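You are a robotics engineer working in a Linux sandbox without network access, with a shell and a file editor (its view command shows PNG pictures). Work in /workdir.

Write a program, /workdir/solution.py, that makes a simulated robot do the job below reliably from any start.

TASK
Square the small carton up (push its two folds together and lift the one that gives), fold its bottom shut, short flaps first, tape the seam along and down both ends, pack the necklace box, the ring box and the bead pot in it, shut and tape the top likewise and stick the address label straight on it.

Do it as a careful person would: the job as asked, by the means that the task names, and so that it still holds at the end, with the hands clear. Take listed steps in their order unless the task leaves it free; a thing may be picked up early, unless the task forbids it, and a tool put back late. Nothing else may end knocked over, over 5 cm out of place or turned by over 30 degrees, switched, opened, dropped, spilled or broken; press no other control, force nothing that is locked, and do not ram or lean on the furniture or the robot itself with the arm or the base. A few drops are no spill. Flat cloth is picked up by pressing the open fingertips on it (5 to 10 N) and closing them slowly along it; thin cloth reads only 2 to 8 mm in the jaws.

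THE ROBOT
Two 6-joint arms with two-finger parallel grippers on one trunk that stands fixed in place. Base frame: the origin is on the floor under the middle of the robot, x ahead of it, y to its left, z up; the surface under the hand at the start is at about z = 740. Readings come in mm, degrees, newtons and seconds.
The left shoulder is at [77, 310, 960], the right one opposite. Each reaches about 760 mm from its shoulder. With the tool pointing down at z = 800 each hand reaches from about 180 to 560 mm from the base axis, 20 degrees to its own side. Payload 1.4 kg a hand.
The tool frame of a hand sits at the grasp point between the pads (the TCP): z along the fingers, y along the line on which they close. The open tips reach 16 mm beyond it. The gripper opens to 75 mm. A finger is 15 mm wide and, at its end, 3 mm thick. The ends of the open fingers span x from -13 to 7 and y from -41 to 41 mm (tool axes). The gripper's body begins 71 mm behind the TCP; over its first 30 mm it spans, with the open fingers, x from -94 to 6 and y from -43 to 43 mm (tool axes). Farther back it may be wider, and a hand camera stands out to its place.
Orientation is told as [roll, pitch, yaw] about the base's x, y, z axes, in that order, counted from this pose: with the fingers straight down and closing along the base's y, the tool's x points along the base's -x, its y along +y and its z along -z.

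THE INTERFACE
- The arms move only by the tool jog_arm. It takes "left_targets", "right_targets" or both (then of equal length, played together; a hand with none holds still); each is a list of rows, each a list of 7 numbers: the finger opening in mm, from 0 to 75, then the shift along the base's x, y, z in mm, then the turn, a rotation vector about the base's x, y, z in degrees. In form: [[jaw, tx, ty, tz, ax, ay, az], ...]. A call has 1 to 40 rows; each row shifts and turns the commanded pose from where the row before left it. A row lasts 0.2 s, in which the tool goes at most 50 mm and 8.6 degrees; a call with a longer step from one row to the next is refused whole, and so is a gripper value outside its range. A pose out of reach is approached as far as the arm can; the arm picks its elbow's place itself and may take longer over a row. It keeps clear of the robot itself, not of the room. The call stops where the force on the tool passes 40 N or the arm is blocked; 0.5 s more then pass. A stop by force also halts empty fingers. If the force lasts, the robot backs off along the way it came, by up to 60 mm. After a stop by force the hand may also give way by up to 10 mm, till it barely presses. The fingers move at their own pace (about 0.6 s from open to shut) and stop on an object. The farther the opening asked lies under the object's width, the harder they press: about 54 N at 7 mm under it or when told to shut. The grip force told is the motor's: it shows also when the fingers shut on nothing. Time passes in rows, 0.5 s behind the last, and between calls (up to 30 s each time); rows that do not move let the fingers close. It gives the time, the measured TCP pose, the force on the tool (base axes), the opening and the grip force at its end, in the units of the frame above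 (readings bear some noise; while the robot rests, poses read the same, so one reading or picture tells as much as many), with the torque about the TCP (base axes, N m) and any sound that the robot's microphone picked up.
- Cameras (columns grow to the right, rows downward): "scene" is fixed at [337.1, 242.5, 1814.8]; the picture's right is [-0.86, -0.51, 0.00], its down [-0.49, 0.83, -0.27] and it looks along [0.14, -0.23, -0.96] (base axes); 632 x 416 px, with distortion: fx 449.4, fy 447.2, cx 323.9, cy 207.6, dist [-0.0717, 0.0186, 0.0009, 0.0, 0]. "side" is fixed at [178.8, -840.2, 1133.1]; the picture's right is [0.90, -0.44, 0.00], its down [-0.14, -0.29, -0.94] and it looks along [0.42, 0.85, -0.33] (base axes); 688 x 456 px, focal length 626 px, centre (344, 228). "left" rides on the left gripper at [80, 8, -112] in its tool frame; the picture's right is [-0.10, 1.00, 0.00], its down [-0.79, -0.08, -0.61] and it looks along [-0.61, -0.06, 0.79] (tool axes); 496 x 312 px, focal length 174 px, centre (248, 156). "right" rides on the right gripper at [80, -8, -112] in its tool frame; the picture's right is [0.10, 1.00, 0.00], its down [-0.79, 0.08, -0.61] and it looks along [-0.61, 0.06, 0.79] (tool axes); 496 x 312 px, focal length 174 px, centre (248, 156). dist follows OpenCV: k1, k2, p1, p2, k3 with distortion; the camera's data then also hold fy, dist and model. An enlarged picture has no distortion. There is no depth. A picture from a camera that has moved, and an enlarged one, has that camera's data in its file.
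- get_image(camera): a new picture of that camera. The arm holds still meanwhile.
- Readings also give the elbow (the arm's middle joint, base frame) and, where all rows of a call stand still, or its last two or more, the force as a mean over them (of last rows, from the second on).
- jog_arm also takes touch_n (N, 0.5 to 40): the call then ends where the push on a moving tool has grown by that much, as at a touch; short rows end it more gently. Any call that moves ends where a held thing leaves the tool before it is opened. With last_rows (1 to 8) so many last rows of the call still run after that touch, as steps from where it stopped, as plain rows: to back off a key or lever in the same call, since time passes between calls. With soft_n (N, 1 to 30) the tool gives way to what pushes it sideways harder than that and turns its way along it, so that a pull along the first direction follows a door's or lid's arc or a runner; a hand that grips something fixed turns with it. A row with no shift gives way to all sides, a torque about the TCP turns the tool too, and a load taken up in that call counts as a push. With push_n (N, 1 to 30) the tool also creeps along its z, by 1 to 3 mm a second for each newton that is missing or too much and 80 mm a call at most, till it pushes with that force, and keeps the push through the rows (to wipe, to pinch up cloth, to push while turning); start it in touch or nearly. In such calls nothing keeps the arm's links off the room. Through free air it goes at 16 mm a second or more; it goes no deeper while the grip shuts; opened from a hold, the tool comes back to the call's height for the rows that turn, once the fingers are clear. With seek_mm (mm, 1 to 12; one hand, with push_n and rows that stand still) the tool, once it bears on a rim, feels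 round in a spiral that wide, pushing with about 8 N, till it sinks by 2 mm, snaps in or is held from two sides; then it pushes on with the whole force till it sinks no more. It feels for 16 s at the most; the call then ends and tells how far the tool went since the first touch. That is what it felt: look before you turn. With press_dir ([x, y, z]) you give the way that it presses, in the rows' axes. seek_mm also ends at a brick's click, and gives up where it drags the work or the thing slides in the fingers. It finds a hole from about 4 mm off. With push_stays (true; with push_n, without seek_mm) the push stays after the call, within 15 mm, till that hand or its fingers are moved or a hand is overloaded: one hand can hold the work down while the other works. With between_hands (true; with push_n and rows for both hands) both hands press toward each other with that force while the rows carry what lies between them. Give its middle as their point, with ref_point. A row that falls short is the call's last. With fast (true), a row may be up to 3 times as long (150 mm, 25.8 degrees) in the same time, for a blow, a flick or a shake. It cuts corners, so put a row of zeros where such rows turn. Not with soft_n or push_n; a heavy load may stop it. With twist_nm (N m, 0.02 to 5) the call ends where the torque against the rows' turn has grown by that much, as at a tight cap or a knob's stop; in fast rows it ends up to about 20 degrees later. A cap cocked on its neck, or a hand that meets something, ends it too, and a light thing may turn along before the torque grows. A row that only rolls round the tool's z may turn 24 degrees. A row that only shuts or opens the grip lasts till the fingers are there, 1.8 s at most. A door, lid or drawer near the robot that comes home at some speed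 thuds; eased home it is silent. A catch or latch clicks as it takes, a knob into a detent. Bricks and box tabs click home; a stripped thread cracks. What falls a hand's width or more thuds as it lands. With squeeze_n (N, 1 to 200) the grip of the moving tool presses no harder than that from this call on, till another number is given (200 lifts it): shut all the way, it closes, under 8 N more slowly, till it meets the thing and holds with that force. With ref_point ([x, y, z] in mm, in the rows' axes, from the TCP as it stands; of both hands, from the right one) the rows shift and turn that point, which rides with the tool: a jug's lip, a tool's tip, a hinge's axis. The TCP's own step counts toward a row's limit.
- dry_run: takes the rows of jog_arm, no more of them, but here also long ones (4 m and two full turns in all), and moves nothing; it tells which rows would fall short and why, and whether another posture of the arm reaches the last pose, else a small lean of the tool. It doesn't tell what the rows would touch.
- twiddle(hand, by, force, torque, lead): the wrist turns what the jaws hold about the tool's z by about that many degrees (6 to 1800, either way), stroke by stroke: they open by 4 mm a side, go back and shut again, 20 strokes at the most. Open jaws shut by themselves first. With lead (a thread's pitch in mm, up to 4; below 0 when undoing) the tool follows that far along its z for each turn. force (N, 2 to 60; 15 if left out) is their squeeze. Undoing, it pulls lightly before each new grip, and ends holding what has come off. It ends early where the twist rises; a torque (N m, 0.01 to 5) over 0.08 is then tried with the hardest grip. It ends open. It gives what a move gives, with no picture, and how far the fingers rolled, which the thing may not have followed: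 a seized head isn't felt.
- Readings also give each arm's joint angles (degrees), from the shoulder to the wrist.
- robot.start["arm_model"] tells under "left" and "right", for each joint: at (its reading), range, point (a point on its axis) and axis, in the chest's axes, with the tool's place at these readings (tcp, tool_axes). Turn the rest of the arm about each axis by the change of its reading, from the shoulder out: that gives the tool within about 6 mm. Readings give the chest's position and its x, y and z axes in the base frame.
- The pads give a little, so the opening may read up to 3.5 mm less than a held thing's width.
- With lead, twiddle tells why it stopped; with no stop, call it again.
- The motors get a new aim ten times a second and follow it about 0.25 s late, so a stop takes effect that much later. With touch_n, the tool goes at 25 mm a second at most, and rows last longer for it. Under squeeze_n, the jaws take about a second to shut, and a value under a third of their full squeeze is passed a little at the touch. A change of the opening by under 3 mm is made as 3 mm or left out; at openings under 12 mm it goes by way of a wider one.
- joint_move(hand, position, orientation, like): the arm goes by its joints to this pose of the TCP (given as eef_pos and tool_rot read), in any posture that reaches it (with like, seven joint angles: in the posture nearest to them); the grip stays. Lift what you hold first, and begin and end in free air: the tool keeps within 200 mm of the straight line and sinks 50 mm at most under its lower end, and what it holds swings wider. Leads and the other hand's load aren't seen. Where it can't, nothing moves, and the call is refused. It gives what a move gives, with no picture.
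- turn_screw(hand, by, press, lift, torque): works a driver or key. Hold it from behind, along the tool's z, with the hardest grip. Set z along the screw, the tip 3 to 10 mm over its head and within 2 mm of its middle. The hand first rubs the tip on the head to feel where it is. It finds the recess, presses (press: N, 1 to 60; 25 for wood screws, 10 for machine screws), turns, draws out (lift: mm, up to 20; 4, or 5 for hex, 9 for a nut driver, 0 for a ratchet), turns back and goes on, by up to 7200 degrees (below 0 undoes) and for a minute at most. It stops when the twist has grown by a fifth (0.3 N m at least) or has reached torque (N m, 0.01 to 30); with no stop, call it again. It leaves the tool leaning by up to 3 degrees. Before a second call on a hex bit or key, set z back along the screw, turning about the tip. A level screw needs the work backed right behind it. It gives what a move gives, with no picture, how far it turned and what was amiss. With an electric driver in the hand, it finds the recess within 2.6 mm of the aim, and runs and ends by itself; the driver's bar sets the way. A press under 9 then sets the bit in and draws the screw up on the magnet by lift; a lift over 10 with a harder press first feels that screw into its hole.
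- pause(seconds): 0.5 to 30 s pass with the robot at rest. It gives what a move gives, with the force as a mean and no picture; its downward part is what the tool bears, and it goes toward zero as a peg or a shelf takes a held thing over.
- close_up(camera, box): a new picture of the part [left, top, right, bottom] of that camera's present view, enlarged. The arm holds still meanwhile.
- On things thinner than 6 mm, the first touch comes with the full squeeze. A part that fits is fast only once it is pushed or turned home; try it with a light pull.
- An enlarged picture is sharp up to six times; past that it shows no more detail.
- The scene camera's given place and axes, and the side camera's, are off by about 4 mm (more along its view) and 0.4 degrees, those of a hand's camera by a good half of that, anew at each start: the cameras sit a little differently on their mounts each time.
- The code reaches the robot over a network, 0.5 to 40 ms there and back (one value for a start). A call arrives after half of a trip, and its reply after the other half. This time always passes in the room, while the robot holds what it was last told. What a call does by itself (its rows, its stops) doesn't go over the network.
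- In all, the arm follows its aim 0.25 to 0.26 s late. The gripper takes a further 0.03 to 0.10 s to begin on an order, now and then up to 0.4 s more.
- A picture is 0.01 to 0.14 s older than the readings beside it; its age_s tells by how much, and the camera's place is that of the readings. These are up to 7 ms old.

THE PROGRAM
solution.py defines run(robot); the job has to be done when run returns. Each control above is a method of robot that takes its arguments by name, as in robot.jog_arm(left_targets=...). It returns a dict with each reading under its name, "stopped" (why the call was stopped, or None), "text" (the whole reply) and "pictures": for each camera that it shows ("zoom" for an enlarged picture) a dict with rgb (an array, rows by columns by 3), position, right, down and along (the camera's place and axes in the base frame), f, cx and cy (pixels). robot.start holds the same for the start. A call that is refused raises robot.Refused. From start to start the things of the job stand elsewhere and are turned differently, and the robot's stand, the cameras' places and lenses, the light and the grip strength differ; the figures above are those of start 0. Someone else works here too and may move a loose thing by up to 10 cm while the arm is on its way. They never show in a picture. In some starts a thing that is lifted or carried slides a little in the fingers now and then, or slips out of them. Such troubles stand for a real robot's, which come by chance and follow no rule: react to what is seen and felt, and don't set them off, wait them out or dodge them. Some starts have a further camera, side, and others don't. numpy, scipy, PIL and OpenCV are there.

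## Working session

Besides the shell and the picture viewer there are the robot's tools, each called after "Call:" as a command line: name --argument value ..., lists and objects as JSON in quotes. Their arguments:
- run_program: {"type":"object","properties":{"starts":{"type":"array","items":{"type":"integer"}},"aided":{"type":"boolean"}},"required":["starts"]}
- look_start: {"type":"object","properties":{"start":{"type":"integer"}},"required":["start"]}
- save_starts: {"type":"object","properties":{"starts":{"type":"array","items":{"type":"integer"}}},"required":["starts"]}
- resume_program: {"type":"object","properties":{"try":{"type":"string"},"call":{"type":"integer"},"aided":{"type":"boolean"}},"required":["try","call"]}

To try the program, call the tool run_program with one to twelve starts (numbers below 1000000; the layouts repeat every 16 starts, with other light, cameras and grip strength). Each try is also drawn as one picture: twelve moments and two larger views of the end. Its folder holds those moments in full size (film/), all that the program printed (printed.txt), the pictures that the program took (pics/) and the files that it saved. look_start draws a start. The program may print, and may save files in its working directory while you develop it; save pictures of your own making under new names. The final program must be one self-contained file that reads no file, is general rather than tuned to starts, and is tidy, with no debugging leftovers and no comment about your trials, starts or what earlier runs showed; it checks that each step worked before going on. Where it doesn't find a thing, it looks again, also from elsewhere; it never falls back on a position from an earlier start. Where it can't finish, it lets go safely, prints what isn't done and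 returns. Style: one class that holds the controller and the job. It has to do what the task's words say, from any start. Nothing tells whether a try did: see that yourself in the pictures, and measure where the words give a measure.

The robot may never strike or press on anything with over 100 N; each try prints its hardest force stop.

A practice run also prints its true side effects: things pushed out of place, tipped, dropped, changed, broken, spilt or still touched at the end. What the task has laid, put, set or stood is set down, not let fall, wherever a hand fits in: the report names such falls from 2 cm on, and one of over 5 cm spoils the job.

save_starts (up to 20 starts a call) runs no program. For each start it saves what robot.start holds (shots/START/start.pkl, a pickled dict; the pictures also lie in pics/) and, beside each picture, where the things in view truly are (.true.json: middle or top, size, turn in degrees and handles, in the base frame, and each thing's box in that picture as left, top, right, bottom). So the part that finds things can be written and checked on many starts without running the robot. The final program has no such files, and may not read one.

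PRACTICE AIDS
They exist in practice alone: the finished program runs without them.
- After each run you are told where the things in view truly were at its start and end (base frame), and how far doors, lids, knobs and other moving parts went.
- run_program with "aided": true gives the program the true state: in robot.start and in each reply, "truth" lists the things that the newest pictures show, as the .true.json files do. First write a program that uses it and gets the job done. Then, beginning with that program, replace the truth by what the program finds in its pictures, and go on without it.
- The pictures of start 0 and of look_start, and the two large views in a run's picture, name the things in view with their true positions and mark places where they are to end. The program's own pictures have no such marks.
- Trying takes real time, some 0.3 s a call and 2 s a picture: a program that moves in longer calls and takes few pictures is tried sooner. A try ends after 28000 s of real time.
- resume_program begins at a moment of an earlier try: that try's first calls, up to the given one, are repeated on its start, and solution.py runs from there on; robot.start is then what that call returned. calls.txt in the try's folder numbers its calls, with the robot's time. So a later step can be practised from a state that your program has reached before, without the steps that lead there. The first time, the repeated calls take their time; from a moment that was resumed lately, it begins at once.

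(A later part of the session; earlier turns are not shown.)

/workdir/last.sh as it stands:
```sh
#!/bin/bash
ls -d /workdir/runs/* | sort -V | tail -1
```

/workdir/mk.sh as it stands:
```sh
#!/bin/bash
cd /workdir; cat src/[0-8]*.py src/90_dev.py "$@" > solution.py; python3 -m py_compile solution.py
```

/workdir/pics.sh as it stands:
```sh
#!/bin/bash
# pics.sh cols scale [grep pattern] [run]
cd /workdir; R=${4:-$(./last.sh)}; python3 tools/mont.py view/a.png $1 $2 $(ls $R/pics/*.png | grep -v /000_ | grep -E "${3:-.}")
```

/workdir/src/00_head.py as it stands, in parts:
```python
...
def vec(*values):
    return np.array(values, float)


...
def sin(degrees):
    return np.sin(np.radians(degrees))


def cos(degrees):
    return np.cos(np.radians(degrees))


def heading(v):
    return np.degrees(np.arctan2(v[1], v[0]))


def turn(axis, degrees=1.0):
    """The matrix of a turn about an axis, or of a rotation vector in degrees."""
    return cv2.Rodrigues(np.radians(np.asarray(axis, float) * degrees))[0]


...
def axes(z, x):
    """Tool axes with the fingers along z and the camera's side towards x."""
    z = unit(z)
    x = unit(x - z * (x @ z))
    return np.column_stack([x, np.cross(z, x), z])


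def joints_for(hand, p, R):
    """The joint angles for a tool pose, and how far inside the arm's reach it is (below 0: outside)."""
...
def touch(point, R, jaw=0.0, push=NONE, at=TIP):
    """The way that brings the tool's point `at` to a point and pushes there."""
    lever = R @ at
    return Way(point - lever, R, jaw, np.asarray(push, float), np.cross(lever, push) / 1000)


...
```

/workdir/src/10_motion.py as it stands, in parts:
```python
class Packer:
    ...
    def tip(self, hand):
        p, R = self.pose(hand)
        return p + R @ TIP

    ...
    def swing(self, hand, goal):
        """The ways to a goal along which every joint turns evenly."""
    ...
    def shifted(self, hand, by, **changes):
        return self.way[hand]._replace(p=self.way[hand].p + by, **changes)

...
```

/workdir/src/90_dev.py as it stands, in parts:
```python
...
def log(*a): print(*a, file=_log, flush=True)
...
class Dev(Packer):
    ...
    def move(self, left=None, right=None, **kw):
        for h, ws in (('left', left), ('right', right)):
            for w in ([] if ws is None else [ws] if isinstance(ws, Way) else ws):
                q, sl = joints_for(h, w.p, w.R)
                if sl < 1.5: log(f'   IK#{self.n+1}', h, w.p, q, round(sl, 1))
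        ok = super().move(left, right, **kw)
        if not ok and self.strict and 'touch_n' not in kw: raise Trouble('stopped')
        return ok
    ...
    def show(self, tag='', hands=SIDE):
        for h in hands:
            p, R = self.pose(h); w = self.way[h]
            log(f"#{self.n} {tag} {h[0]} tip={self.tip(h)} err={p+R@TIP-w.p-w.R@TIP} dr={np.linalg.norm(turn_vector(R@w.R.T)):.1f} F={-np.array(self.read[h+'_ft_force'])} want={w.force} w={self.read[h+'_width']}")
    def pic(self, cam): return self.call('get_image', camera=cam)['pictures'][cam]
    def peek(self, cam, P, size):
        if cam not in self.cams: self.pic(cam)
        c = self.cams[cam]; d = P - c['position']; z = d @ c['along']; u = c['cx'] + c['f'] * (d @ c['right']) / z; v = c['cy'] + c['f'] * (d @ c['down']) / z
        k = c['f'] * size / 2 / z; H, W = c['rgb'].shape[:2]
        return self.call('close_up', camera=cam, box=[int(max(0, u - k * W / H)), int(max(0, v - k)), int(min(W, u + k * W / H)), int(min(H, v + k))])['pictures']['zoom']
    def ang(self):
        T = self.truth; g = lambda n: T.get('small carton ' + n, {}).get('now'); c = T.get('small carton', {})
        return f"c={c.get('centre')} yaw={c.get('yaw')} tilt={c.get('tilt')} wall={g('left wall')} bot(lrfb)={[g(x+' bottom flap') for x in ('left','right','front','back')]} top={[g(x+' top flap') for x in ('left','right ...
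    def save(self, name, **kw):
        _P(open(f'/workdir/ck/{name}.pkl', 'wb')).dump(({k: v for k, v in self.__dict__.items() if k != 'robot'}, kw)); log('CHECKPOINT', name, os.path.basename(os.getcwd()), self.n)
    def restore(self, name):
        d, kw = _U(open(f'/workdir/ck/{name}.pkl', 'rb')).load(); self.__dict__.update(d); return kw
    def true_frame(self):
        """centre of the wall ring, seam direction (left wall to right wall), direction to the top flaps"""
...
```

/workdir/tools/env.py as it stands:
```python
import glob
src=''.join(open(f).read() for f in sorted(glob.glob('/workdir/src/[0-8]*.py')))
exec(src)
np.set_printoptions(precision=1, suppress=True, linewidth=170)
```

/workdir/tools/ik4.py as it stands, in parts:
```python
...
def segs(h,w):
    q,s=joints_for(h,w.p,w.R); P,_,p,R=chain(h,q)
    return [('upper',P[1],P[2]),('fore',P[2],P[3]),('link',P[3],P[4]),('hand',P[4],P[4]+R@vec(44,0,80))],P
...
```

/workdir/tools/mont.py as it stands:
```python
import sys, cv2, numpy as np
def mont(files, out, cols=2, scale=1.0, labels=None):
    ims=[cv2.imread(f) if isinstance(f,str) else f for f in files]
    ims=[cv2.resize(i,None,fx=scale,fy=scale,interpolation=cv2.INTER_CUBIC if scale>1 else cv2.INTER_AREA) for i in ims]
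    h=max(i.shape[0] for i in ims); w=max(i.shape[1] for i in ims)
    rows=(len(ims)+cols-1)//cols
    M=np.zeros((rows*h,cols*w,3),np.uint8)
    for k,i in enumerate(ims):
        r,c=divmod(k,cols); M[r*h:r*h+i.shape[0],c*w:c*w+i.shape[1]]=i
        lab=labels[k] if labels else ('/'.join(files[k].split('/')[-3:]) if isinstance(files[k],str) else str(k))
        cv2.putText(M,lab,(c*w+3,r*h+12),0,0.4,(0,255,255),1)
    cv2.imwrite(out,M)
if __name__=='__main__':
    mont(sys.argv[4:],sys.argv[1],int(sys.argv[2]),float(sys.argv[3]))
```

```bash
cd /workdir; cat $(./last.sh)/log.txt; ./pics.sh 4 0.6
```

```text
   IK#165 right [ 503.2 -412.3  896. ] [-27.1  65.4  32.4  88.9  57.7  20.4] -0.9
   IK#165 right [ 499.4 -398.2  900.5] [-25.5  66.   30.6  91.6  55.1   8.6] -3.6
   IK#165 right [ 496.6 -384.9  904.5] [-23.9  66.6  28.7  94.4  52.5  -3.2] -6.4
   IK#165 right [ 495.  -372.2  907.8] [-22.3  67.3  26.8  97.1  50.  -15. ] -9.1
   IK#165 right [ 494.8 -359.6  910.8] [-20.7  67.9  25.   99.8  47.4 -26.8] -11.8
   IK#165 right [ 496.  -346.6  913.7] [-19.1  68.5  23.1 102.6  44.9 -38.6] -14.6
   IK#165 right [ 498.4 -333.1  916.6] [-17.5  69.2  21.2 105.3  42.3 -50.4] -17.3
   IK#165 right [ 501.9 -318.7  920. ] [-15.9  69.8  19.4 108.   39.8 -62.1] -20.0
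   IK#165 right [ 506.2 -303.3  923.9] [-14.3  70.4  17.5 110.7  37.2 -73.9] -22.7
   IK#165 right [ 511.1 -286.8  928.8] [-12.7  71.1  15.6 113.5  34.6 -85.7] -25.5
   IK#165 right [ 516.3 -269.4  934.9] [-11.1  71.7  13.8 116.2  32.1 -97.5] -28.2
   IK#166 right [ 544.  -271.3  857.1] [-10.7  80.7  13.8 106.6  32.  -96.9] -18.6
   IK#166 right [ 533.7 -265.2  857.1] [-10.2  73.3  28.4  98.7  31.8 -96. ] -10.7
   IK#167 right [ 526.8 -261.1  857.1] [ -9.9  68.1  38.7  93.1  31.7 -95.5] -5.1
#167 held l tip=[ 348.4 -142.5  854.3] err=[ 3.4 -6.6  9. ] dr=2.9 F=[ 0.5 -0.6 -0.4] want=[ 3.4 -2.   0. ] w=56.4
#167 held r tip=[ 543.  -244.7  835. ] err=[ 16.7   2.5 -14.2] dr=4.7 F=[-1.2  0.7  0.4] want=[-3.4  2.   0. ] w=0.0
c=[401.0, -259.0, 861.0] yaw=-30.0 tilt=90 wall=88.7 bot(lrf
#171 held l tip=[433.7 -28.2 848.9] err=[-2.7 -2.4  3.5] dr=0.7 F=[ 3.2 -6.9  1.4] want=[ 2.1 -7.7  0. ] w=56.4
#171 held r tip=[ 485.8 -229.1  849.9] err=[-3.   2.4  1.6] dr=1.6 F=[-2.9  7.7  0.1] want=[-2.1  7.7  0. ] w=0.0
c=[379.0, -152.0, 861.0] yaw=-74.0 tilt=90 wall=88.7 bot(lrf
45 c=[379.0, -153.0, 854.0] yaw=-73.0 tilt=67 wall=88.7 bot(lrf
#175  l tip=[427.8 -28.2 877. ] err=[-4.3 -1.1 -0.5] dr=0.6 F=[ 4.8 -7.8 -0.1] want=[ 2.1 -7.7  0. ] w=56.4
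#175  r tip=[ 485.6 -228.8  879.8] err=[-3.1  2.7 -2.3] dr=1.3 F=[-0.9  6.9  0.6] want=[-2.1  7.7  0. ] w=0.0
90 c=[382.0, -155.0, 861.0] yaw=-72.0 tilt=90 wall=88.7 bot(lrf
#177  l tip=[426.4 -28.6 823.7] err=[-1.5 -0.4  0.3] dr=0.4 F=[ 2.7 -6.3 -0.7] want=[ 2.1 -7.7  0. ] w=56.4
#177  r tip=[ 489.9 -229.8  832.7] err=[1.2 1.7 6.8] dr=1.1 F=[-0.8  5.4 -0.7] want=[-2.1  7.7  0. ] w=0.0
set c=[380.0, -157.0, 861.0] yaw=-71.0 tilt=90 wall=88.7 bot(lrfb)=[89.9, 89.9, 90.2, 89.5] top=[1.5, 1.3, 1.3, 0.7]
[ 448.5 -135.6  861.3] [ 0.3 -0.9  0. ] [ 0. -0. -1.]
CHECKPOINT lying 054_start2 182
#185 shut l tip=[ 344.7 -153.6  885.4] err=[-3.7 -2.3  0.9] dr=0.2 F=[-0.3 -0.7 -0.1] want=[0. 0. 0.] w=0.0
air c=[403.0, -249.0, 861.0] yaw=-73.0 tilt=90 wall=88.7 bot(lrf
down c=[403.0, -249.0, 861.0] yaw=-73.0 tilt=90 wall=88.7 bot(lrfb)=[89.9, 89.9, 90.2, 89.5] top=[1.5, 1.3, 1.3, 0.7]
#189  l tip=[483.7 -96.7 879.4] err=[ -7.9   5.9 -14.6] dr=3.0 F=[-0.5 -0.9 -0.2] want=[ 0.  0. -2.] w=0.0
CHECKPOINT upright 054_start2 192
```

View /workdir/view/a.png

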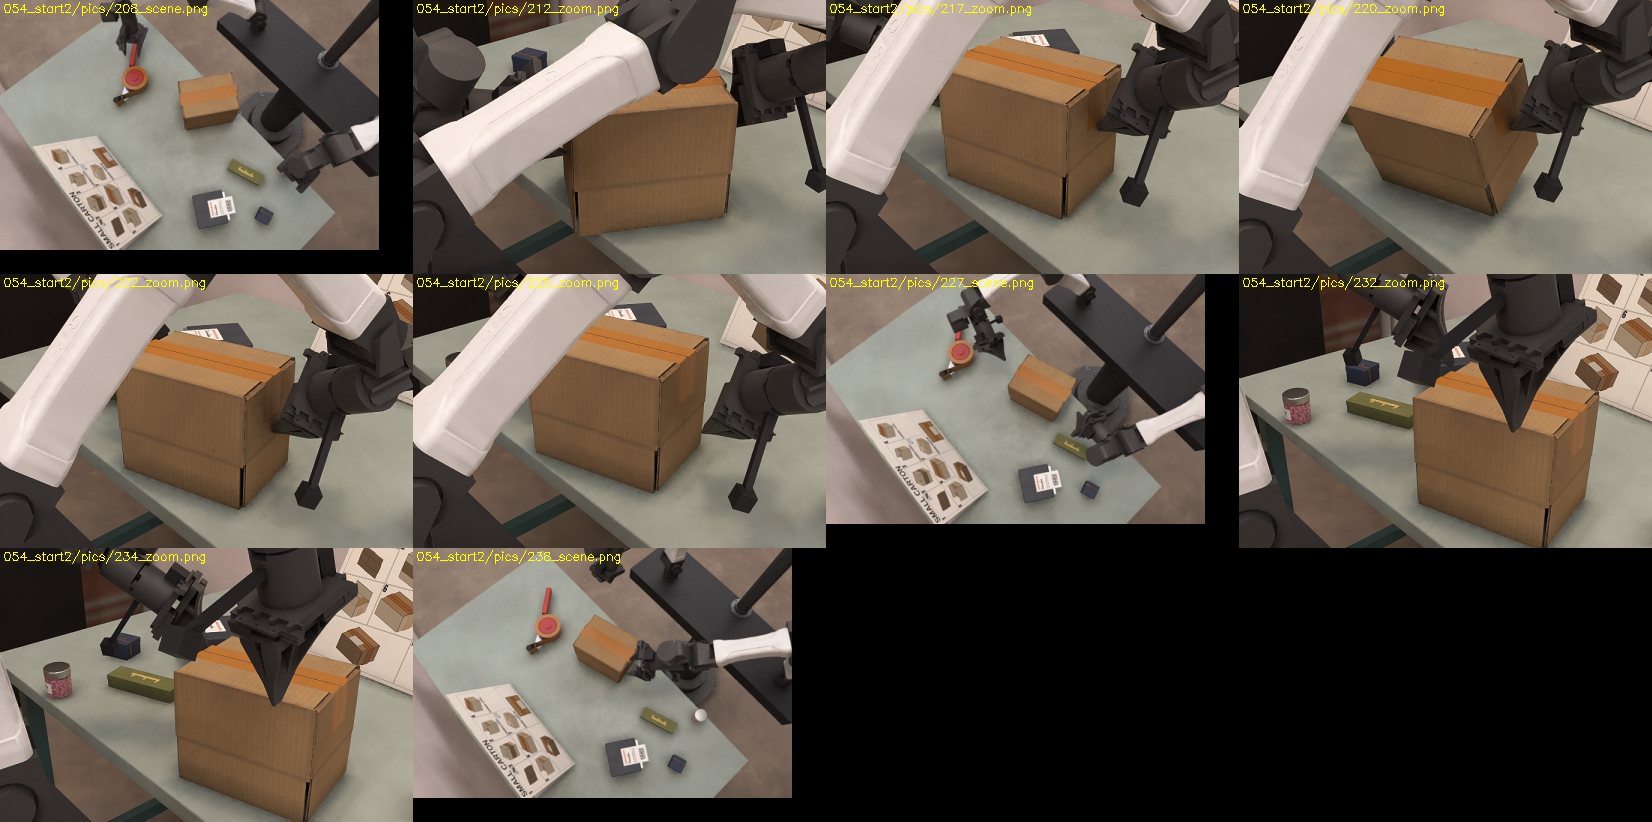

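```bash
cd /workdir; cat >> dev/t2.py <<'E'
def roll(c,p,ex,lift,goal,yaw1,h1,lean,F=5):
    """p: the axle's middle"""
    yaw0=heading(ex)
    def ways(s,h,gap,F):
        yaw=yaw0+(yaw1-yaw0)*s; q=p+(vec(*goal,0)-p)*s; ex=vec(cos(yaw),sin(yaw),0); f=np.cross(Z,ex); q[2]=740+h
        RL=axes(ex*cos(35)-Z*sin(35),-Z); RR=turn(ex,55)@turn(f,lean)@np.column_stack([-f,-ex,-Z])
        return touch(q-ex*(103.5+gap),RL,0,ex*F,at=vec(-7,0,16)),touch(q+ex*(103.5+gap),RR,0,-ex*F,at=vec(0,3,16))
    h0=p[2]-740
    if np.linalg.norm(c.tip('left')-p)>200:
        L,R=ways(0,h0+60,25,0); c.move(c.swing('left',L),c.swing('right',R))
    c.move(*zip(ways(0,h0,20,0),ways(0,h0,8,0)),speed=120); c.move(*ways(0,h0,0,F),speed=30,rest=1); c.show('held'); c.peek('side',p,400); log(c.ang()[:60])
    c.move(*ways(.3,(h0+lift)/2,0,F),speed=40); c.peek('side',p,400); log('half',c.ang()[:60])
    c.move(*ways(1,lift,0,F),speed=40,rest=4); c.peek('side',p,400); log('up',c.ang()[:60])
    c.move(*ways(1,h1-3,0,F),speed=30,rest=1); c.move(*zip(ways(1,h1,0,0),ways(1,h1,20,0)),speed=60); c.peek('side',p,400); log('set',c.ang())
    return ways
E
cat > dev/e23.py <<'E'
def run(robot):
    c=Dev(robot); c.restore('parked'); c.pic('scene'); o,ex,up=c.true_frame(); f=np.cross(Z,ex); log(o,ex)
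    f1=vec(cos(38),sin(38),0); goal=vec(445,-160,0)
    roll(c,vec(*(o-f*50)[:2],740+113),ex,185,(goal+f1*30)[:2],-52,123.5,22); c.pic('scene'); o,ex,up=c.true_frame(); log(o,ex,up); c.save('lying')
    w=roll(c,vec(*(o+up*42)[:2],740+65),ex,135,(goal-f1*8)[:2],-52,96,35); c.move(c.shifted('left',Z*120-ex*30),c.shifted('right',Z*60-f*120)); c.pic('scene'); log(*c.true_frame()); c.save('upright')
E
./mk.sh dev/t1.py dev/t2.py dev/e23.py
```

```text
(no output)
```

Call:
resume_program --try "053_start2" --call 164 --aided true

```text
start 2: the program crashed; ended at 267 s after 3 calls; force stops 0; side effects: none; picture: runs/055_start2/film.png
truly, at the start (base frame, mm): small carton middle [438.0, -122.0, 742.0], turned -90.0 degrees; necklace box middle [497.0, 101.0, 753.0], turned 110.0 degrees; small carton inside top [394.0, -122.0, 813.0], turned -90.0 degrees; ring box middle [560.0, 265.0, 758.0], turned 19.0 degrees; bead pot middle [370.0, 194.0, 767.0], turned -110.0 degrees; address label middle [660.0, 131.0, 815.0], turned -120.0 degrees; small carton left bottom flap middle [356.0, -91.0, 748.0], turned to 0.0 degrees (shut 90.0, open 0.0); small carton front bottom flap middle [352.0, -122.0, 742.0], turned to 0.0 degrees (shut 90.0, open 0.0); small carton left wall middle [439.0, -92.0, 748.0], turned to 2.0 degrees (shut 90.0, open 0.0); small carton back bottom flap middle [351.0, -261.0, 751.0], turned to 0.0 degrees (shut 90.0, open 0.0); small carton right bottom flap middle [355.0, -292.0, 744.0], turned to -0.0 degrees (shut 90.0, open 0.0); small carton back wall middle [437.0, -262.0, 751.0], turned to 178.0 degrees (shut 90.0, open 0.0); small carton left top flap middle [521.0, -93.0, 748.0], turned to 0.0 degrees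 (shut 90.0, open 0.0); small carton right wall middle [437.0, -293.0, 744.0], turned to 2.0 degrees (shut 90.0, open 0.0); small carton front top flap middle [525.0, -123.0, 742.0], turned to 0.0 degrees (shut 90.0, open 0.0); small carton back top flap middle [524.0, -263.0, 751.0], turned to 0.0 degrees (shut 90.0, open 0.0)
truly, at the end (base frame, mm): small carton middle [397.0, -255.0, 861.0], turned -31.0 degrees; necklace box middle [497.0, 101.0, 753.0], turned 110.0 degrees; small carton inside top [433.0, -194.0, 906.0], turned -31.0 degrees; ring box middle [560.0, 265.0, 758.0], turned 19.0 degrees; bead pot middle [370.0, 194.0, 767.0], turned -110.0 degrees; address label middle [660.0, 131.0, 815.0], turned -120.0 degrees; small carton right wall middle [522.0, -246.0, 861.0], turned to 88.7 degrees (shut 90.0, open 0.0); small carton left wall middle [347.0, -142.0, 861.0], turned to 88.7 degrees (shut 90.0, open 0.0); small carton left bottom flap middle [377.0, -161.0, 908.0], turned to 89.9 degrees (shut 90.0, open 0.0); small carton right top flap middle [522.0, -246.0, 779.0], turned to -0.0 degrees (shut 90.0, open 0.0); small carton right bottom flap middle [492.0, -228.0, 908.0], turned to 89.9 degrees (shut 90.0, open 0.0); small carton left top flap middle [347.0, -142.0, 779.0], turned to 0.2 degrees (shut 90.0, open 0.0); small carton front bottom flap middle [415.0, -225.0, 912.0], turned to 90.2 degrees (shut 90.0, open 0.0); small carton front top flap middle [397.0, -255.0, 775.0], turned to 1.0 degrees (shut 90.0, open 0.0); small carton back bottom flap middle [454.0, -164.0, 912.0], turned to 89.5 degrees (shut 90.0, open 0.0); small carton back wall middle [472.0, -133.0, 861.0], turned to 91.3 degrees (shut 90.0, open 0.0)
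truly, parts that move: small carton left bottom flap turns from 90 (shut) to 0 (open) degrees: 0 at the start, 0 to 89.9 on the way, 89.9 at the end; small carton front bottom flap turns from 90 (shut) to 0 (open) degrees: 0 at the start, 0 to 90.2 on the way, 90.2 at the end; small carton left wall turns from 90 (shut) to 0 (open) degrees: 2 at the start, 2 to 88.7 on the way, 88.7 at the end; small carton back bottom flap turns from 90 (shut) to 0 (open) degrees: 0 at the start, 0 to 89.5 on the way, 89.5 at the end; small carton right bottom flap turns from 90 (shut) to 0 (open) degrees: -0 at the start, -0 to 89.9 on the way, 89.9 at the end; small carton back wall turns from 90 (shut) to 0 (open) degrees: 178 at the start, 91.3 to 178 on the way, 91.3 at the end; small carton left top flap turns from 90 (shut) to 0 (open) degrees: 0 at the start, 0 to 0.2 on the way, 0.2 at the end; small carton right wall turns from 90 (shut) to 0 (open) degrees: 2 at the start, 2 to 88.7 on the way, 88.7 at the end
Traceback (most recent call last):
  File "solution.py", line 424, in run
    roll(c,vec(*(o-f*50)[:2],740+113),ex,185,(goal+f1*30)[:2],-52,123.5,22); c.pic('scene'); o,ex,up=c.true_frame(); log(o,ex,up); c.save('lying')
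    ~~~~^^^^^^^^^^^^^^^^^^^^^^^^^^^^^^^^^^^^^^^^^^^^^^^^^^^^^^^^^^^^^^^^^^^
  File "solution.py", line 416, in roll
    c.move(*zip(ways(0,h0,20,0),ways(0,h0,8,0)),speed=120); c.move(*ways(0,h0,0,F),speed=30,rest=1); c.show('held'); c.peek('side',p,400); log(c.ang()[:60])
    ~~~~~~^^^^^^^^^^^^^^^^^^^^^^^^^^^^^^^^^^^^^^^^^^^^^^^^
  File "solution.py", line 241, in move
    if not ok and self.strict and 'touch_n' not in kw: raise Trouble('stopped')
                                                       ^^^^^^^^^^^^^^^^^^^^^^^^
<run_path>.Trouble: stopped
```

```bash
cd /workdir; cat $(./last.sh)/log.txt; ./pics.sh 4 0.6 zoom
```

```text
[ 434.4 -193.9  861.2] [ 0.9 -0.5  0. ]
   IK#166 right [ 490.6 -407.8  896. ] [-26.7  61.8  39.1  86.8  53.5  -2.6] 1.2
   IK#166 right [ 489.4 -397.7  898.5] [-25.4  61.9  38.4  88.7  51.1 -14.4] -0.7
   IK#166 right [ 489.8 -388.   900.6] [-24.1  62.   37.6  90.6  48.6 -26.1] -2.6
   IK#166 right [ 491.8 -378.   902.7] [-22.8  62.1  36.9  92.5  46.2 -37.8] -4.5
   IK#166 right [ 495.3 -367.5  904.9] [-21.5  62.2  36.2  94.4  43.8 -49.6] -6.4
   IK#166 right [ 500.2 -356.3  907.5] [-20.2  62.3  35.5  96.2  41.3 -61.3] -8.2
   IK#166 right [ 506.2 -344.2  910.9] [-18.9  62.4  34.8  98.1  38.9 -73.1] -10.1
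   IK#166 right [ 513.2 -331.1  915.3] [-17.7  62.5  34.1 100.   36.4 -84.8] -12.0
   IK#166 right [ 520.6 -317.   920.9] [-16.4  62.6  33.4 101.9  34.  -96.5] -13.9
   !#167 left hand out of reach, approached as far as the arm can: row 4 (row 4: the arm would meet the robot's body; short by 15.0 mm and 0.0 degrees)Traceback (most recent call last):
  File "/workdir/tools/mont.py", line 14, in <module>
    mont(sys.argv[4:],sys.argv[1],int(sys.argv[2]),float(sys.argv[3]))
    ~~~~^^^^^^^^^^^^^^^^^^^^^^^^^^^^^^^^^^^^^^^^^^^^^^^^^^^^^^^^^^^^^^
  File "/workdir/tools/mont.py", line 5, in mont
    h=max(i.shape[0] for i in ims); w=max(i.shape[1] for i in ims)
ValueError: max() iterable argument is empty
```

View /workdir/view/a.png

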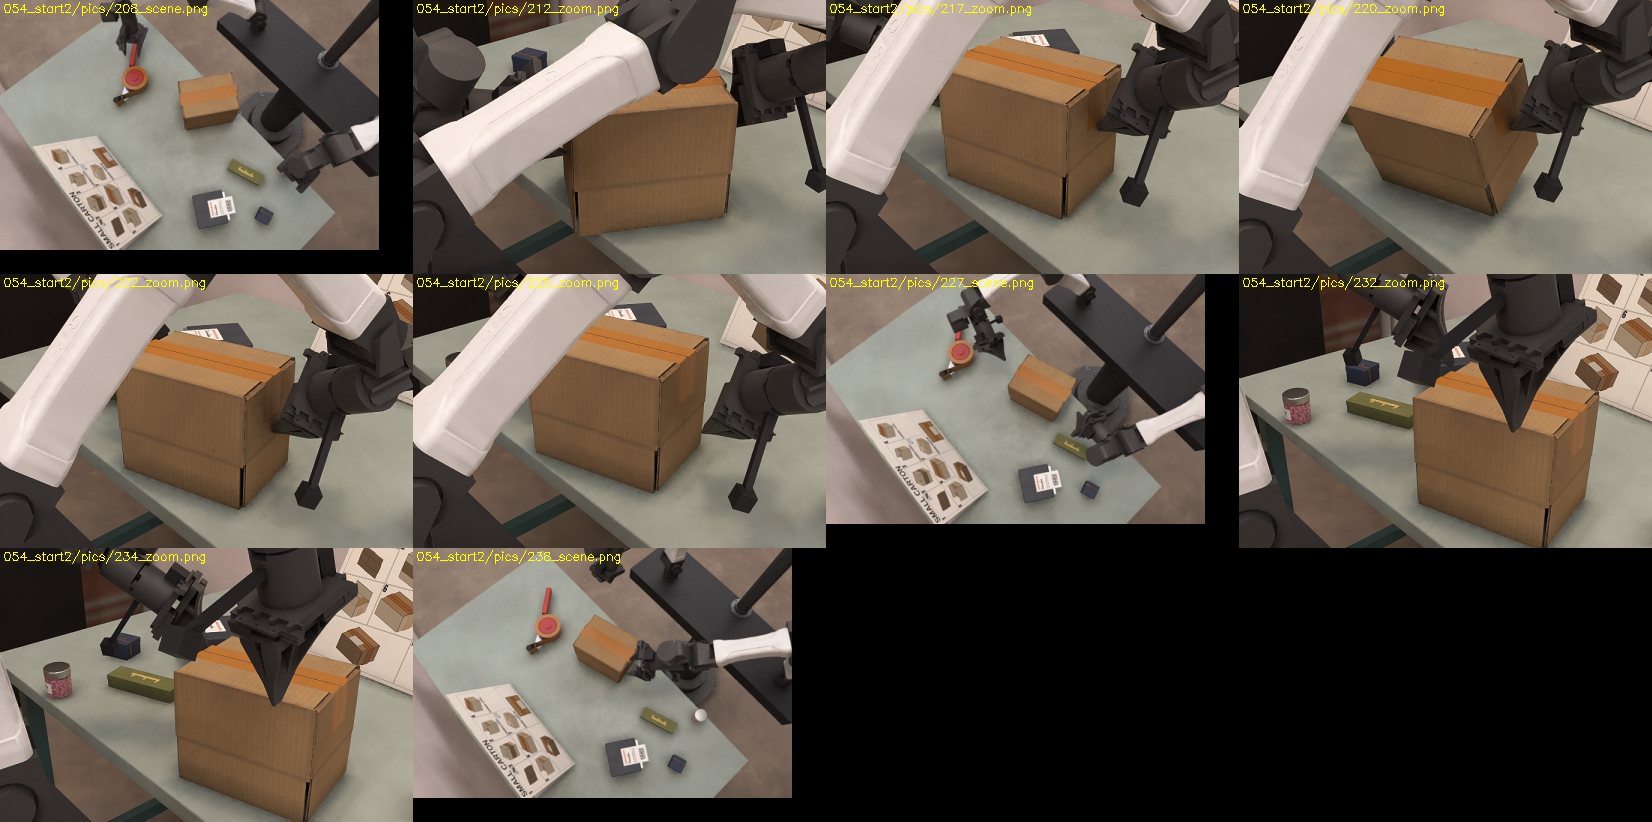

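```bash
cd /workdir; python3 - <<'E'
s=open('dev/t2.py').read()
s=s.replace("RL=axes(ex*cos(35)-Z*sin(35),-Z); RR=turn(ex,55)@turn(f,lean)@","RL=axes(vec(cos(-62),sin(-62),0)*cos(42)-Z*sin(42),-Z); RR=turn(ex,55)@turn(f,min(lean,-yaw-15))@")
s=s.replace("L,R=ways(0,h0+60,25,0)","L,R=ways(0,h0+70,15,0)")
open('dev/t2.py','w').write(s)
E
./mk.sh dev/t1.py dev/t2.py dev/e23.py; cat > res.sh <<'E'
#!/bin/bash
cd /workdir; rm -f view/a.png; cut -c1-260 $(./last.sh)/log.txt | awk '/IK#/{if(!(($1) in s)){s[$1]=1;print};next}{print}'; [ -n "$1" ] && ./pics.sh "$@" 2>/dev/null; true
E
chmod +x res.sh
```

```text
(no output)
```

Call:
resume_program --try "053_start2" --call 164 --aided true

```text
start 2: the program crashed; ended at 282 s after 14 calls; force stops 0; side effects: order carton right is still touched; picture: runs/056_start2/film.png
truly, at the start (base frame, mm): small carton middle [438.0, -122.0, 742.0], turned -90.0 degrees; necklace box middle [497.0, 101.0, 753.0], turned 110.0 degrees; small carton inside top [394.0, -122.0, 813.0], turned -90.0 degrees; ring box middle [560.0, 265.0, 758.0], turned 19.0 degrees; bead pot middle [370.0, 194.0, 767.0], turned -110.0 degrees; address label middle [660.0, 131.0, 815.0], turned -120.0 degrees; small carton left bottom flap middle [356.0, -91.0, 748.0], turned to 0.0 degrees (shut 90.0, open 0.0); small carton front bottom flap middle [352.0, -122.0, 742.0], turned to 0.0 degrees (shut 90.0, open 0.0); small carton left wall middle [439.0, -92.0, 748.0], turned to 2.0 degrees (shut 90.0, open 0.0); small carton back bottom flap middle [351.0, -261.0, 751.0], turned to 0.0 degrees (shut 90.0, open 0.0); small carton right bottom flap middle [355.0, -292.0, 744.0], turned to -0.0 degrees (shut 90.0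, open 0.0); small carton back wall middle [437.0, -262.0, 751.0], turned to 178.0 degrees (shut 90.0, open 0.0); small carton left top flap middle [521.0, -93.0, 748.0], turned to 0.0 degrees (shut 90.0, open 0.0); small carton right wall middle [437.0, -293.0, 744.0], turned to 2.0 degrees (shut 90.0, open 0.0); small carton front top flap middle [525.0, -123.0, 742.0], turned to 0.0 degrees (shut 90.0, open 0.0); small carton back top flap middle [524.0, -263.0, 751.0], turned to 0.0 degrees (shut 90.0, open 0.0)
truly, at the end (base frame, mm): small carton middle [490.0, -112.0, 888.0], turned -56.0 degrees; necklace box middle [497.0, 101.0, 753.0], turned 110.0 degrees; small carton inside top [528.0, -89.0, 816.0], turned -56.0 degrees; ring box middle [560.0, 265.0, 758.0], turned 19.0 degrees; bead pot middle [370.0, 194.0, 767.0], turned -110.0 degrees; address label middle [660.0, 131.0, 815.0], turned -120.0 degrees; small carton right wall middle [549.0, -199.0, 818.0], turned to 88.6 degrees (shut 90.0, open 0.0); small carton front top flap middle [419.0, -161.0, 887.0], turned to 1.0 degrees (shut 90.0, open 0.0); small carton right top flap middle [481.0, -246.0, 819.0], turned to -0.0 degrees (shut 90.0, open 0.0); small carton left wall middle [435.0, -31.0, 813.0], turned to 88.6 degrees (shut 90.0, open 0.0); small carton front bottom flap middle [533.0, -85.0, 852.0], turned to 90.2 degrees (shut 90.0, open 0.0); small carton left top flap middle [367.0, -77.0, 814.0], turned to 0.2 degrees (shut 90.0, open 0.0); small carton left bottom flap middle [494.0, -34.0, 815.0], turned to 89.9 degrees (shut 90.0, open 0.0); small carton right bottom flap middle [568.0, -144.0, 817.0], turned to 89.9 degrees (shut 90.0, open 0.0); small carton back bottom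 flap middle [536.0, -89.0, 780.0], turned to 89.5 degrees (shut 90.0, open 0.0); small carton back wall middle [494.0, -118.0, 744.0], turned to 91.4 degrees (shut 90.0, open 0.0)
truly, parts that move: small carton left bottom flap turns from 90 (shut) to 0 (open) degrees: 0 at the start, 0 to 89.9 on the way, 89.9 at the end; small carton front bottom flap turns from 90 (shut) to 0 (open) degrees: 0 at the start, 0 to 90.2 on the way, 90.2 at the end; small carton left wall turns from 90 (shut) to 0 (open) degrees: 2 at the start, 2 to 88.7 on the way, 88.6 at the end; small carton back bottom flap turns from 90 (shut) to 0 (open) degrees: 0 at the start, 0 to 89.5 on the way, 89.5 at the end; small carton right bottom flap turns from 90 (shut) to 0 (open) degrees: -0 at the start, -0 to 89.9 on the way, 89.9 at the end; small carton back wall turns from 90 (shut) to 0 (open) degrees: 178 at the start, 91.3 to 178 on the way, 91.4 at the end; small carton left top flap turns from 90 (shut) to 0 (open) degrees: 0 at the start, 0 to 0.2 on the way, 0.2 at the end; small carton right wall turns from 90 (shut) to 0 (open) degrees: 2 at the start, 2 to 88.7 on the way, 88.6 at the end
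Traceback (most recent call last):
  File "solution.py", line 425, in run
    w=roll(c,vec(*(o+up*42)[:2],740+65),ex,135,(goal-f1*8)[:2],-52,96,35); c.move(c.shifted('left',Z*120-ex*30),c.shifted('right',Z*60-f*120)); c.pic('scene'); log(*c.true_frame()); c.save('upright')
  File "solution.py", line 416, in roll
    c.move(*zip(ways(0,h0,20,0),ways(0,h0,8,0)),speed=120); c.move(*ways(0,h0,0,F),speed=30,rest=1); c.show('held'); c.peek('side',p,400); log(c.ang()[:60])
    ~~~~~~^^^^^^^^^^^^^^^^^^^^^^^^^^^^^^^^^^^^^^^^^^^^^^^^
  File "solution.py", line 241, in move
    if not ok and self.strict and 'touch_n' not in kw: raise Trouble('stopped')
                                                       ^^^^^^^^^^^^^^^^^^^^^^^^
<run_path>.Trouble: stopped
```

```bash
cd /workdir; ./res.sh 4 0.5 zoom
```

```text
[ 434.4 -193.9  861.2] [ 0.9 -0.5  0. ]
#168 held l tip=[ 318.1 -180.8  851.8] err=[ 0.4 -1.4  4. ] dr=0.9 F=[ 4.7 -2.7 -0. ] want=[ 4.3 -2.6  0. ] w=0.0
#168 held r tip=[ 497.2 -290.9  849.3] err=[-3.1 -0.  -3.3] dr=0.7 F=[-5.   3.1  0.7] want=[-4.3  2.6  0. ] w=0.0
c=[396.0, -256.0, 863.0] yaw=-30.0 tilt=90 wall=88.7 bot(lrf
half c=[415.0, -224.0, 903.0] yaw=-36.0 tilt=109 wall=88.7 bot(lr
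up c=[478.0, -103.0, 900.0] yaw=-62.0 tilt=171 wall=88.6 bot(lr
set c=[495.0, -114.0, 885.0] yaw=-57.0 tilt=180 wall=88.6 bot(lrfb)=[89.9, 89.9, 90.2, 89.5] top=[0.2, -0.0, 1.0, 0.7]
[ 495.4 -115.6  813.4] [ 0.5 -0.8  0. ] [-0.8 -0.5  0. ]
CHECKPOINT lying 056_start2 177
   !#178 stopped in row 4 (left hand): the arm was blocked; the commanded pose is now the measured one
```

View /workdir/view/a.png

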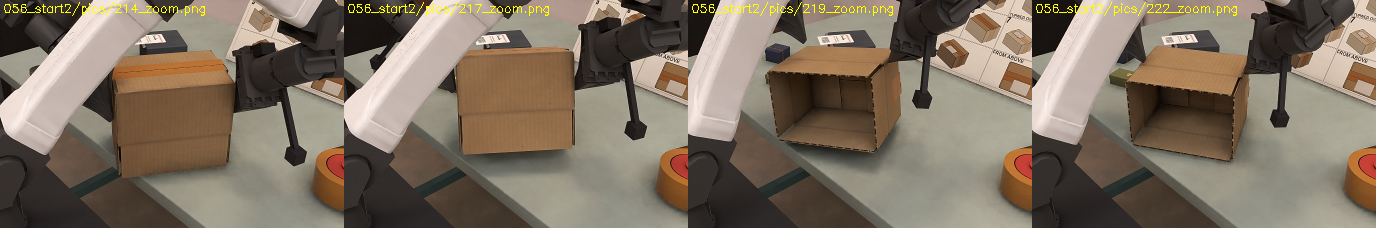

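```bash
cd /workdir; R=$(./last.sh); ls $R/film | tail -4; python3 tools/mont.py view/a.png 2 0.8 $(ls $R/film/* | tail -2); cat > tools/ik6.py <<'E'
__name__='x'
exec(open('tools/ik4.py').read())
RL=axes(vec(cos(-62),sin(-62),0)*cos(42)-Z*sin(42),-Z)
ex=vec(cos(-57),sin(-57),0); f=np.cross(Z,ex)
for h in (123,65):
    w=touch(vec(495,-115,740+h)-f*42-ex*123,RL,at=vec(-7,0,16)); print(w.p,joints_for('left',w.p,w.R),segs('left',w)[1])
E
python3 tools/ik6.py
```

```text
08_280s.png
09_280s.png
10_282s.png
11_282s.png
[385.  -20.1 868.5] (array([ 40.2,  19.4, 119.4,  -4.7,  74. , -15. ]), np.float64(55.60801723820394)) [[  60.   300.   960. ]
 [  75.3  287.1  960. ]
 [ 142.4  230.4 1208.9]
 [ 300.2   97.3 1064. ]
 [ 340.8   63.  1012.5]
 [ 340.8   63.  1012.5]]
[385.  -20.1 810.5] (array([ 40.2,  28.2, 123.3, -17.4,  74. , -15. ]), np.float64(51.68063690334637)) [[  60.   300.   960. ]
 [  75.3  287.1  960. ]
 [ 170.6  206.7 1192.7]
 [ 300.2   97.3 1006. ]
 [ 340.8   63.   954.5]
 [ 340.8   63.   954.5]]
```

View /workdir/view/a.png

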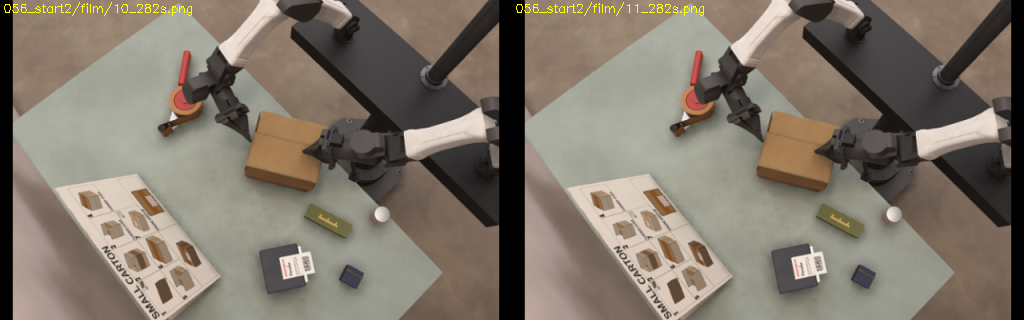

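```bash
cd /workdir; cat > dev/e24.py <<'E'
def run(robot):
    c=Dev(robot); c.restore('lying'); c.pic('scene'); o,ex,up=c.true_frame(); f=np.cross(Z,ex); c.show('start'); log(c.read['left_joint angles'],joints_for('left',*c.asked['left'])[0])
    f1=vec(cos(38),sin(38),0); goal=vec(445,-160,0)
    try: w=roll(c,vec(*(o+up*42)[:2],740+65),ex,135,(goal-f1*8)[:2],-52,96,35)
    except Trouble: c.show('stop'); log(c.read['text']); c.pic('side'); c.pic('left'); return
    c.move(c.shifted('left',Z*120-ex*30),c.shifted('right',Z*60-f*120)); c.pic('scene'); log(*c.true_frame()); c.save('upright')
E
./mk.sh dev/t1.py dev/t2.py dev/e24.py
```

```text
(no output)
```

Call:
resume_program --try "056_start2" --call 177 --aided true

```text
start 2: the program ran to its end; ended at 282 s after 4 calls; force stops 0; side effects: order carton right is still touched; picture: runs/057_start2/film.png
truly, at the start (base frame, mm): small carton middle [438.0, -122.0, 742.0], turned -90.0 degrees; necklace box middle [497.0, 101.0, 753.0], turned 110.0 degrees; small carton inside top [394.0, -122.0, 813.0], turned -90.0 degrees; ring box middle [560.0, 265.0, 758.0], turned 19.0 degrees; bead pot middle [370.0, 194.0, 767.0], turned -110.0 degrees; address label middle [660.0, 131.0, 815.0], turned -120.0 degrees; small carton left bottom flap middle [356.0, -91.0, 748.0], turned to 0.0 degrees (shut 90.0, open 0.0); small carton front bottom flap middle [352.0, -122.0, 742.0], turned to 0.0 degrees (shut 90.0, open 0.0); small carton left wall middle [439.0, -92.0, 748.0], turned to 2.0 degrees (shut 90.0, open 0.0); small carton back bottom flap middle [351.0, -261.0, 751.0], turned to 0.0 degrees (shut 90.0, open 0.0); small carton right bottom flap middle [355.0, -292.0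, 744.0], turned to -0.0 degrees (shut 90.0, open 0.0); small carton back wall middle [437.0, -262.0, 751.0], turned to 178.0 degrees (shut 90.0, open 0.0); small carton left top flap middle [521.0, -93.0, 748.0], turned to 0.0 degrees (shut 90.0, open 0.0); small carton right wall middle [437.0, -293.0, 744.0], turned to 2.0 degrees (shut 90.0, open 0.0); small carton front top flap middle [525.0, -123.0, 742.0], turned to 0.0 degrees (shut 90.0, open 0.0); small carton back top flap middle [524.0, -263.0, 751.0], turned to 0.0 degrees (shut 90.0, open 0.0)
truly, at the end (base frame, mm): small carton middle [491.0, -113.0, 887.0], turned -56.0 degrees; necklace box middle [497.0, 101.0, 753.0], turned 110.0 degrees; small carton inside top [528.0, -89.0, 816.0], turned -56.0 degrees; ring box middle [560.0, 265.0, 758.0], turned 19.0 degrees; bead pot middle [370.0, 194.0, 767.0], turned -110.0 degrees; address label middle [660.0, 131.0, 815.0], turned -120.0 degrees; small carton right wall middle [549.0, -200.0, 818.0], turned to 88.6 degrees (shut 90.0, open 0.0); small carton front top flap middle [419.0, -161.0, 887.0], turned to 1.0 degrees (shut 90.0, open 0.0); small carton right top flap middle [481.0, -246.0, 818.0], turned to -0.0 degrees (shut 90.0, open 0.0); small carton left wall middle [435.0, -31.0, 814.0], turned to 88.6 degrees (shut 90.0, open 0.0); small carton front bottom flap middle [533.0, -85.0, 852.0], turned to 90.2 degrees (shut 90.0, open 0.0); small carton left top flap middle [367.0, -77.0, 814.0], turned to 0.2 degrees (shut 90.0, open 0.0); small carton left bottom flap middle [494.0, -34.0, 815.0], turned to 89.9 degrees (shut 90.0, open 0.0); small carton right bottom flap middle [568.0, -144.0, 816.0], turned to 89.9 degrees (shut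 90.0, open 0.0); small carton back bottom flap middle [535.0, -89.0, 779.0], turned to 89.5 degrees (shut 90.0, open 0.0); small carton back wall middle [494.0, -118.0, 744.0], turned to 91.4 degrees (shut 90.0, open 0.0)
truly, parts that move: small carton left bottom flap turns from 90 (shut) to 0 (open) degrees: 0 at the start, 0 to 89.9 on the way, 89.9 at the end; small carton front bottom flap turns from 90 (shut) to 0 (open) degrees: 0 at the start, 0 to 90.2 on the way, 90.2 at the end; small carton left wall turns from 90 (shut) to 0 (open) degrees: 2 at the start, 2 to 88.7 on the way, 88.6 at the end; small carton back bottom flap turns from 90 (shut) to 0 (open) degrees: 0 at the start, 0 to 89.5 on the way, 89.5 at the end; small carton right bottom flap turns from 90 (shut) to 0 (open) degrees: -0 at the start, -0 to 89.9 on the way, 89.9 at the end; small carton back wall turns from 90 (shut) to 0 (open) degrees: 178 at the start, 91.3 to 178 on the way, 91.4 at the end; small carton left top flap turns from 90 (shut) to 0 (open) degrees: 0 at the start, 0 to 0.2 on the way, 0.2 at the end; small carton right wall turns from 90 (shut) to 0 (open) degrees: 2 at the start, 2 to 88.7 on the way, 88.6 at the end
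```

```bash
cd /workdir; ./res.sh 4 0.7 | grep -v ^truth
```

```text
#178 start l tip=[408.3 -59.9 892.6] err=[ 17.9 -19.8  34.3] dr=7.7 F=[-0.6 -0.1 -5.7] want=[0. 0. 0.] w=0.0
#178 start r tip=[ 536.1 -217.5  886.5] err=[-11.   23.   23.6] dr=6.3 F=[ 5.3 -4.3 -4.2] want=[0. 0. 0.] w=0.0
[41.5, 19.1, 0.0, 116.5, -9.5, 74.5, -13.8] [ 41.3  20.5 117.8  -4.4  74.8 -14.2]
   !#179 stopped in row 4 (left hand): the arm was blocked; the commanded pose is now the measured one
#179 stop l tip=[443.8 -88.6 902.3] err=[-0.  0. -0.] dr=0.0 F=[0.3 0.3 1. ] want=[0. 0. 0.] w=0.0
#179 stop r tip=[ 531.6 -211.7  894.8] err=[-0. -0. -0.] dr=0.0 F=[-1.6  1.5  0.2] want=[0. 0. 0.] w=0.0
time_s: 281.8
left_eef_pos: [436.1, -75.9, 908.1]
left_tool_rot: [19.2, -67.4, -79.4]
left_ft_force: [-0.3, -0.3, -1.0]
left_moment: [-0.09, -0.03, 0.01]
left_width: 0.0
left_grip_force: 43.7
left_joint angles: [41.0, 25.5, 0.0, 118.0, -31.3, 73.5, -14.4]
left_elbow: [161.2, 212.0, 1197.9]
right_eef_pos: [527.7, -226.8, 898.3]
right_tool_rot: [57.5, -66.1, 15.7]
right_ft_force: [1.6, -1.5, -0.2]
right_moment: [0.06, 0.07, 0.0]
right_width: 0.0
right_grip_force: 40.6
right_joint angles: [-10.1, 42.9, 0.0, 86.5, 31.7, 13.3, -50.0]
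right_elbow: [257.0, -334.9, 1153.1]
left joints allow a turn about the tool's z of: [100.0, -130.0]
right joints allow a turn about the tool's z of: [170.0, -60.0]
chest position: [0.1, -0.0, 960.1]
chest axes: [[1.0, 0.0, 0.0], [0.0, 1.0, 0.0], [0.0, 0.0, 1.0]]
stops so far: 1
stopped in row 4 (left hand): the arm was blocked; the commanded pose is now the measured one
```

View /workdir/view/a.png

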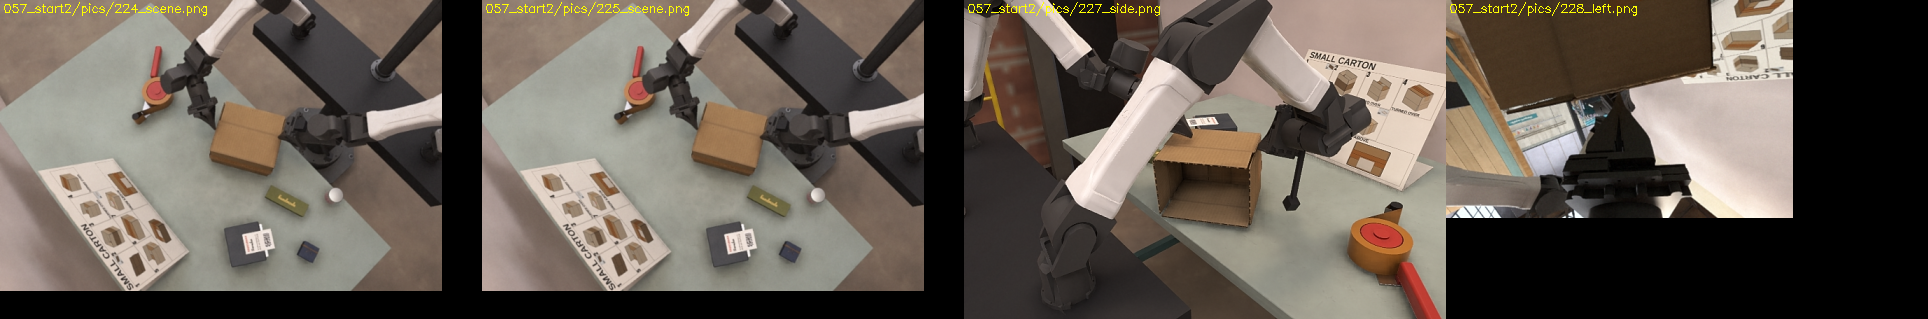

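```bash
cd /workdir; cat >> dev/t2.py <<'E'
def chuck(p,yaw,gap,F,lean=40):
    ex=vec(cos(yaw),sin(yaw),0); f=np.cross(Z,ex); lean=min(lean,np.interp(yaw,[-70,-52,-30],[46,35,15])); hd=min(yaw,-58)
    RL=axes(vec(cos(hd),sin(hd),0)*cos(35)-Z*sin(35),-f); RR=turn(ex,np.interp(yaw,[-70,-50],[45,55]))@turn(f,lean)@np.column_stack([-f,-ex,-Z])
    return touch(p-ex*(103.5+gap),RL,0,ex*F,at=vec(0,3,16)),touch(p+ex*(103.5+gap),RR,0,-ex*F,at=vec(0,3,16))
def carry(c,p,yaw,q,yaw1,F=5,**kw):
    c.move(*zip(*[chuck(p+(q-p)*s,yaw+(yaw1-yaw)*s,0,F) for s in (.25,.5,.75,1)]),**{'speed':50,**kw})
def seize(c,p,yaw,F=5):
    c.move(*zip(chuck(p,yaw,18,0),chuck(p,yaw,8,0)),speed=120); c.move(*chuck(p,yaw,0,F),speed=30,rest=1)
def unhand(c,p,yaw): c.move(*zip(chuck(p,yaw,0,0),chuck(p,yaw,18,0)),speed=60)
def roll(c,p,yaw,lift,q,yaw1):
    seize(c,p,yaw); c.show('held'); c.peek('side',p,400); log(c.ang()[:60]); m=(p+q)/2; m[2]=740+lift
    carry(c,p,yaw,m,yaw,speed=40,rest=4); c.peek('side',p,400); log('up',c.ang()[:60]); c.show()
    carry(c,m,yaw,vec(*q[:2],m[2]-20),yaw1); c.move(*chuck(q-Z*3,yaw1,0,5),speed=30,rest=1); c.show(); unhand(c,q,yaw1); c.peek('side',p,400); log('set',c.ang()[:60])
E
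cat > dev/e23.py <<'E'
def run(robot):
    c=Dev(robot); c.restore('parked'); c.pic('scene'); o,ex,up=c.true_frame(); yaw=heading(ex); p=vec(*o[:2],740+140)
    L,R=chuck(p+Z*50,yaw,15,0); c.move(c.swing('left',L),c.swing('right',R)); seize(c,p,yaw,4); q=vec(465,-150,880); carry(c,p,yaw,q,-66,4,rest=1); unhand(c,q,-66)
    c.pic('scene'); o,ex,up=c.true_frame(); f=np.cross(Z,ex); yaw=heading(ex); log(o,yaw); c.save('straight')
    roll(c,vec(*(o-f*43)[:2],740+113),yaw,180,vec(480,-140,740+116.5),-66); c.pic('scene'); o,ex,up=c.true_frame(); log(o,ex,up); c.save('lying')
    roll(c,vec(*(o+up*42)[:2],740+65),heading(ex),135,vec(440,-165,740+96),-52)
    c.move(c.shifted('left',Z*120-ex*30),c.shifted('right',Z*60-f*120)); c.pic('scene'); log(*c.true_frame()); c.save('upright')
E
./mk.sh dev/t1.py dev/t2.py dev/e23.py
```

```text
(no output)
```

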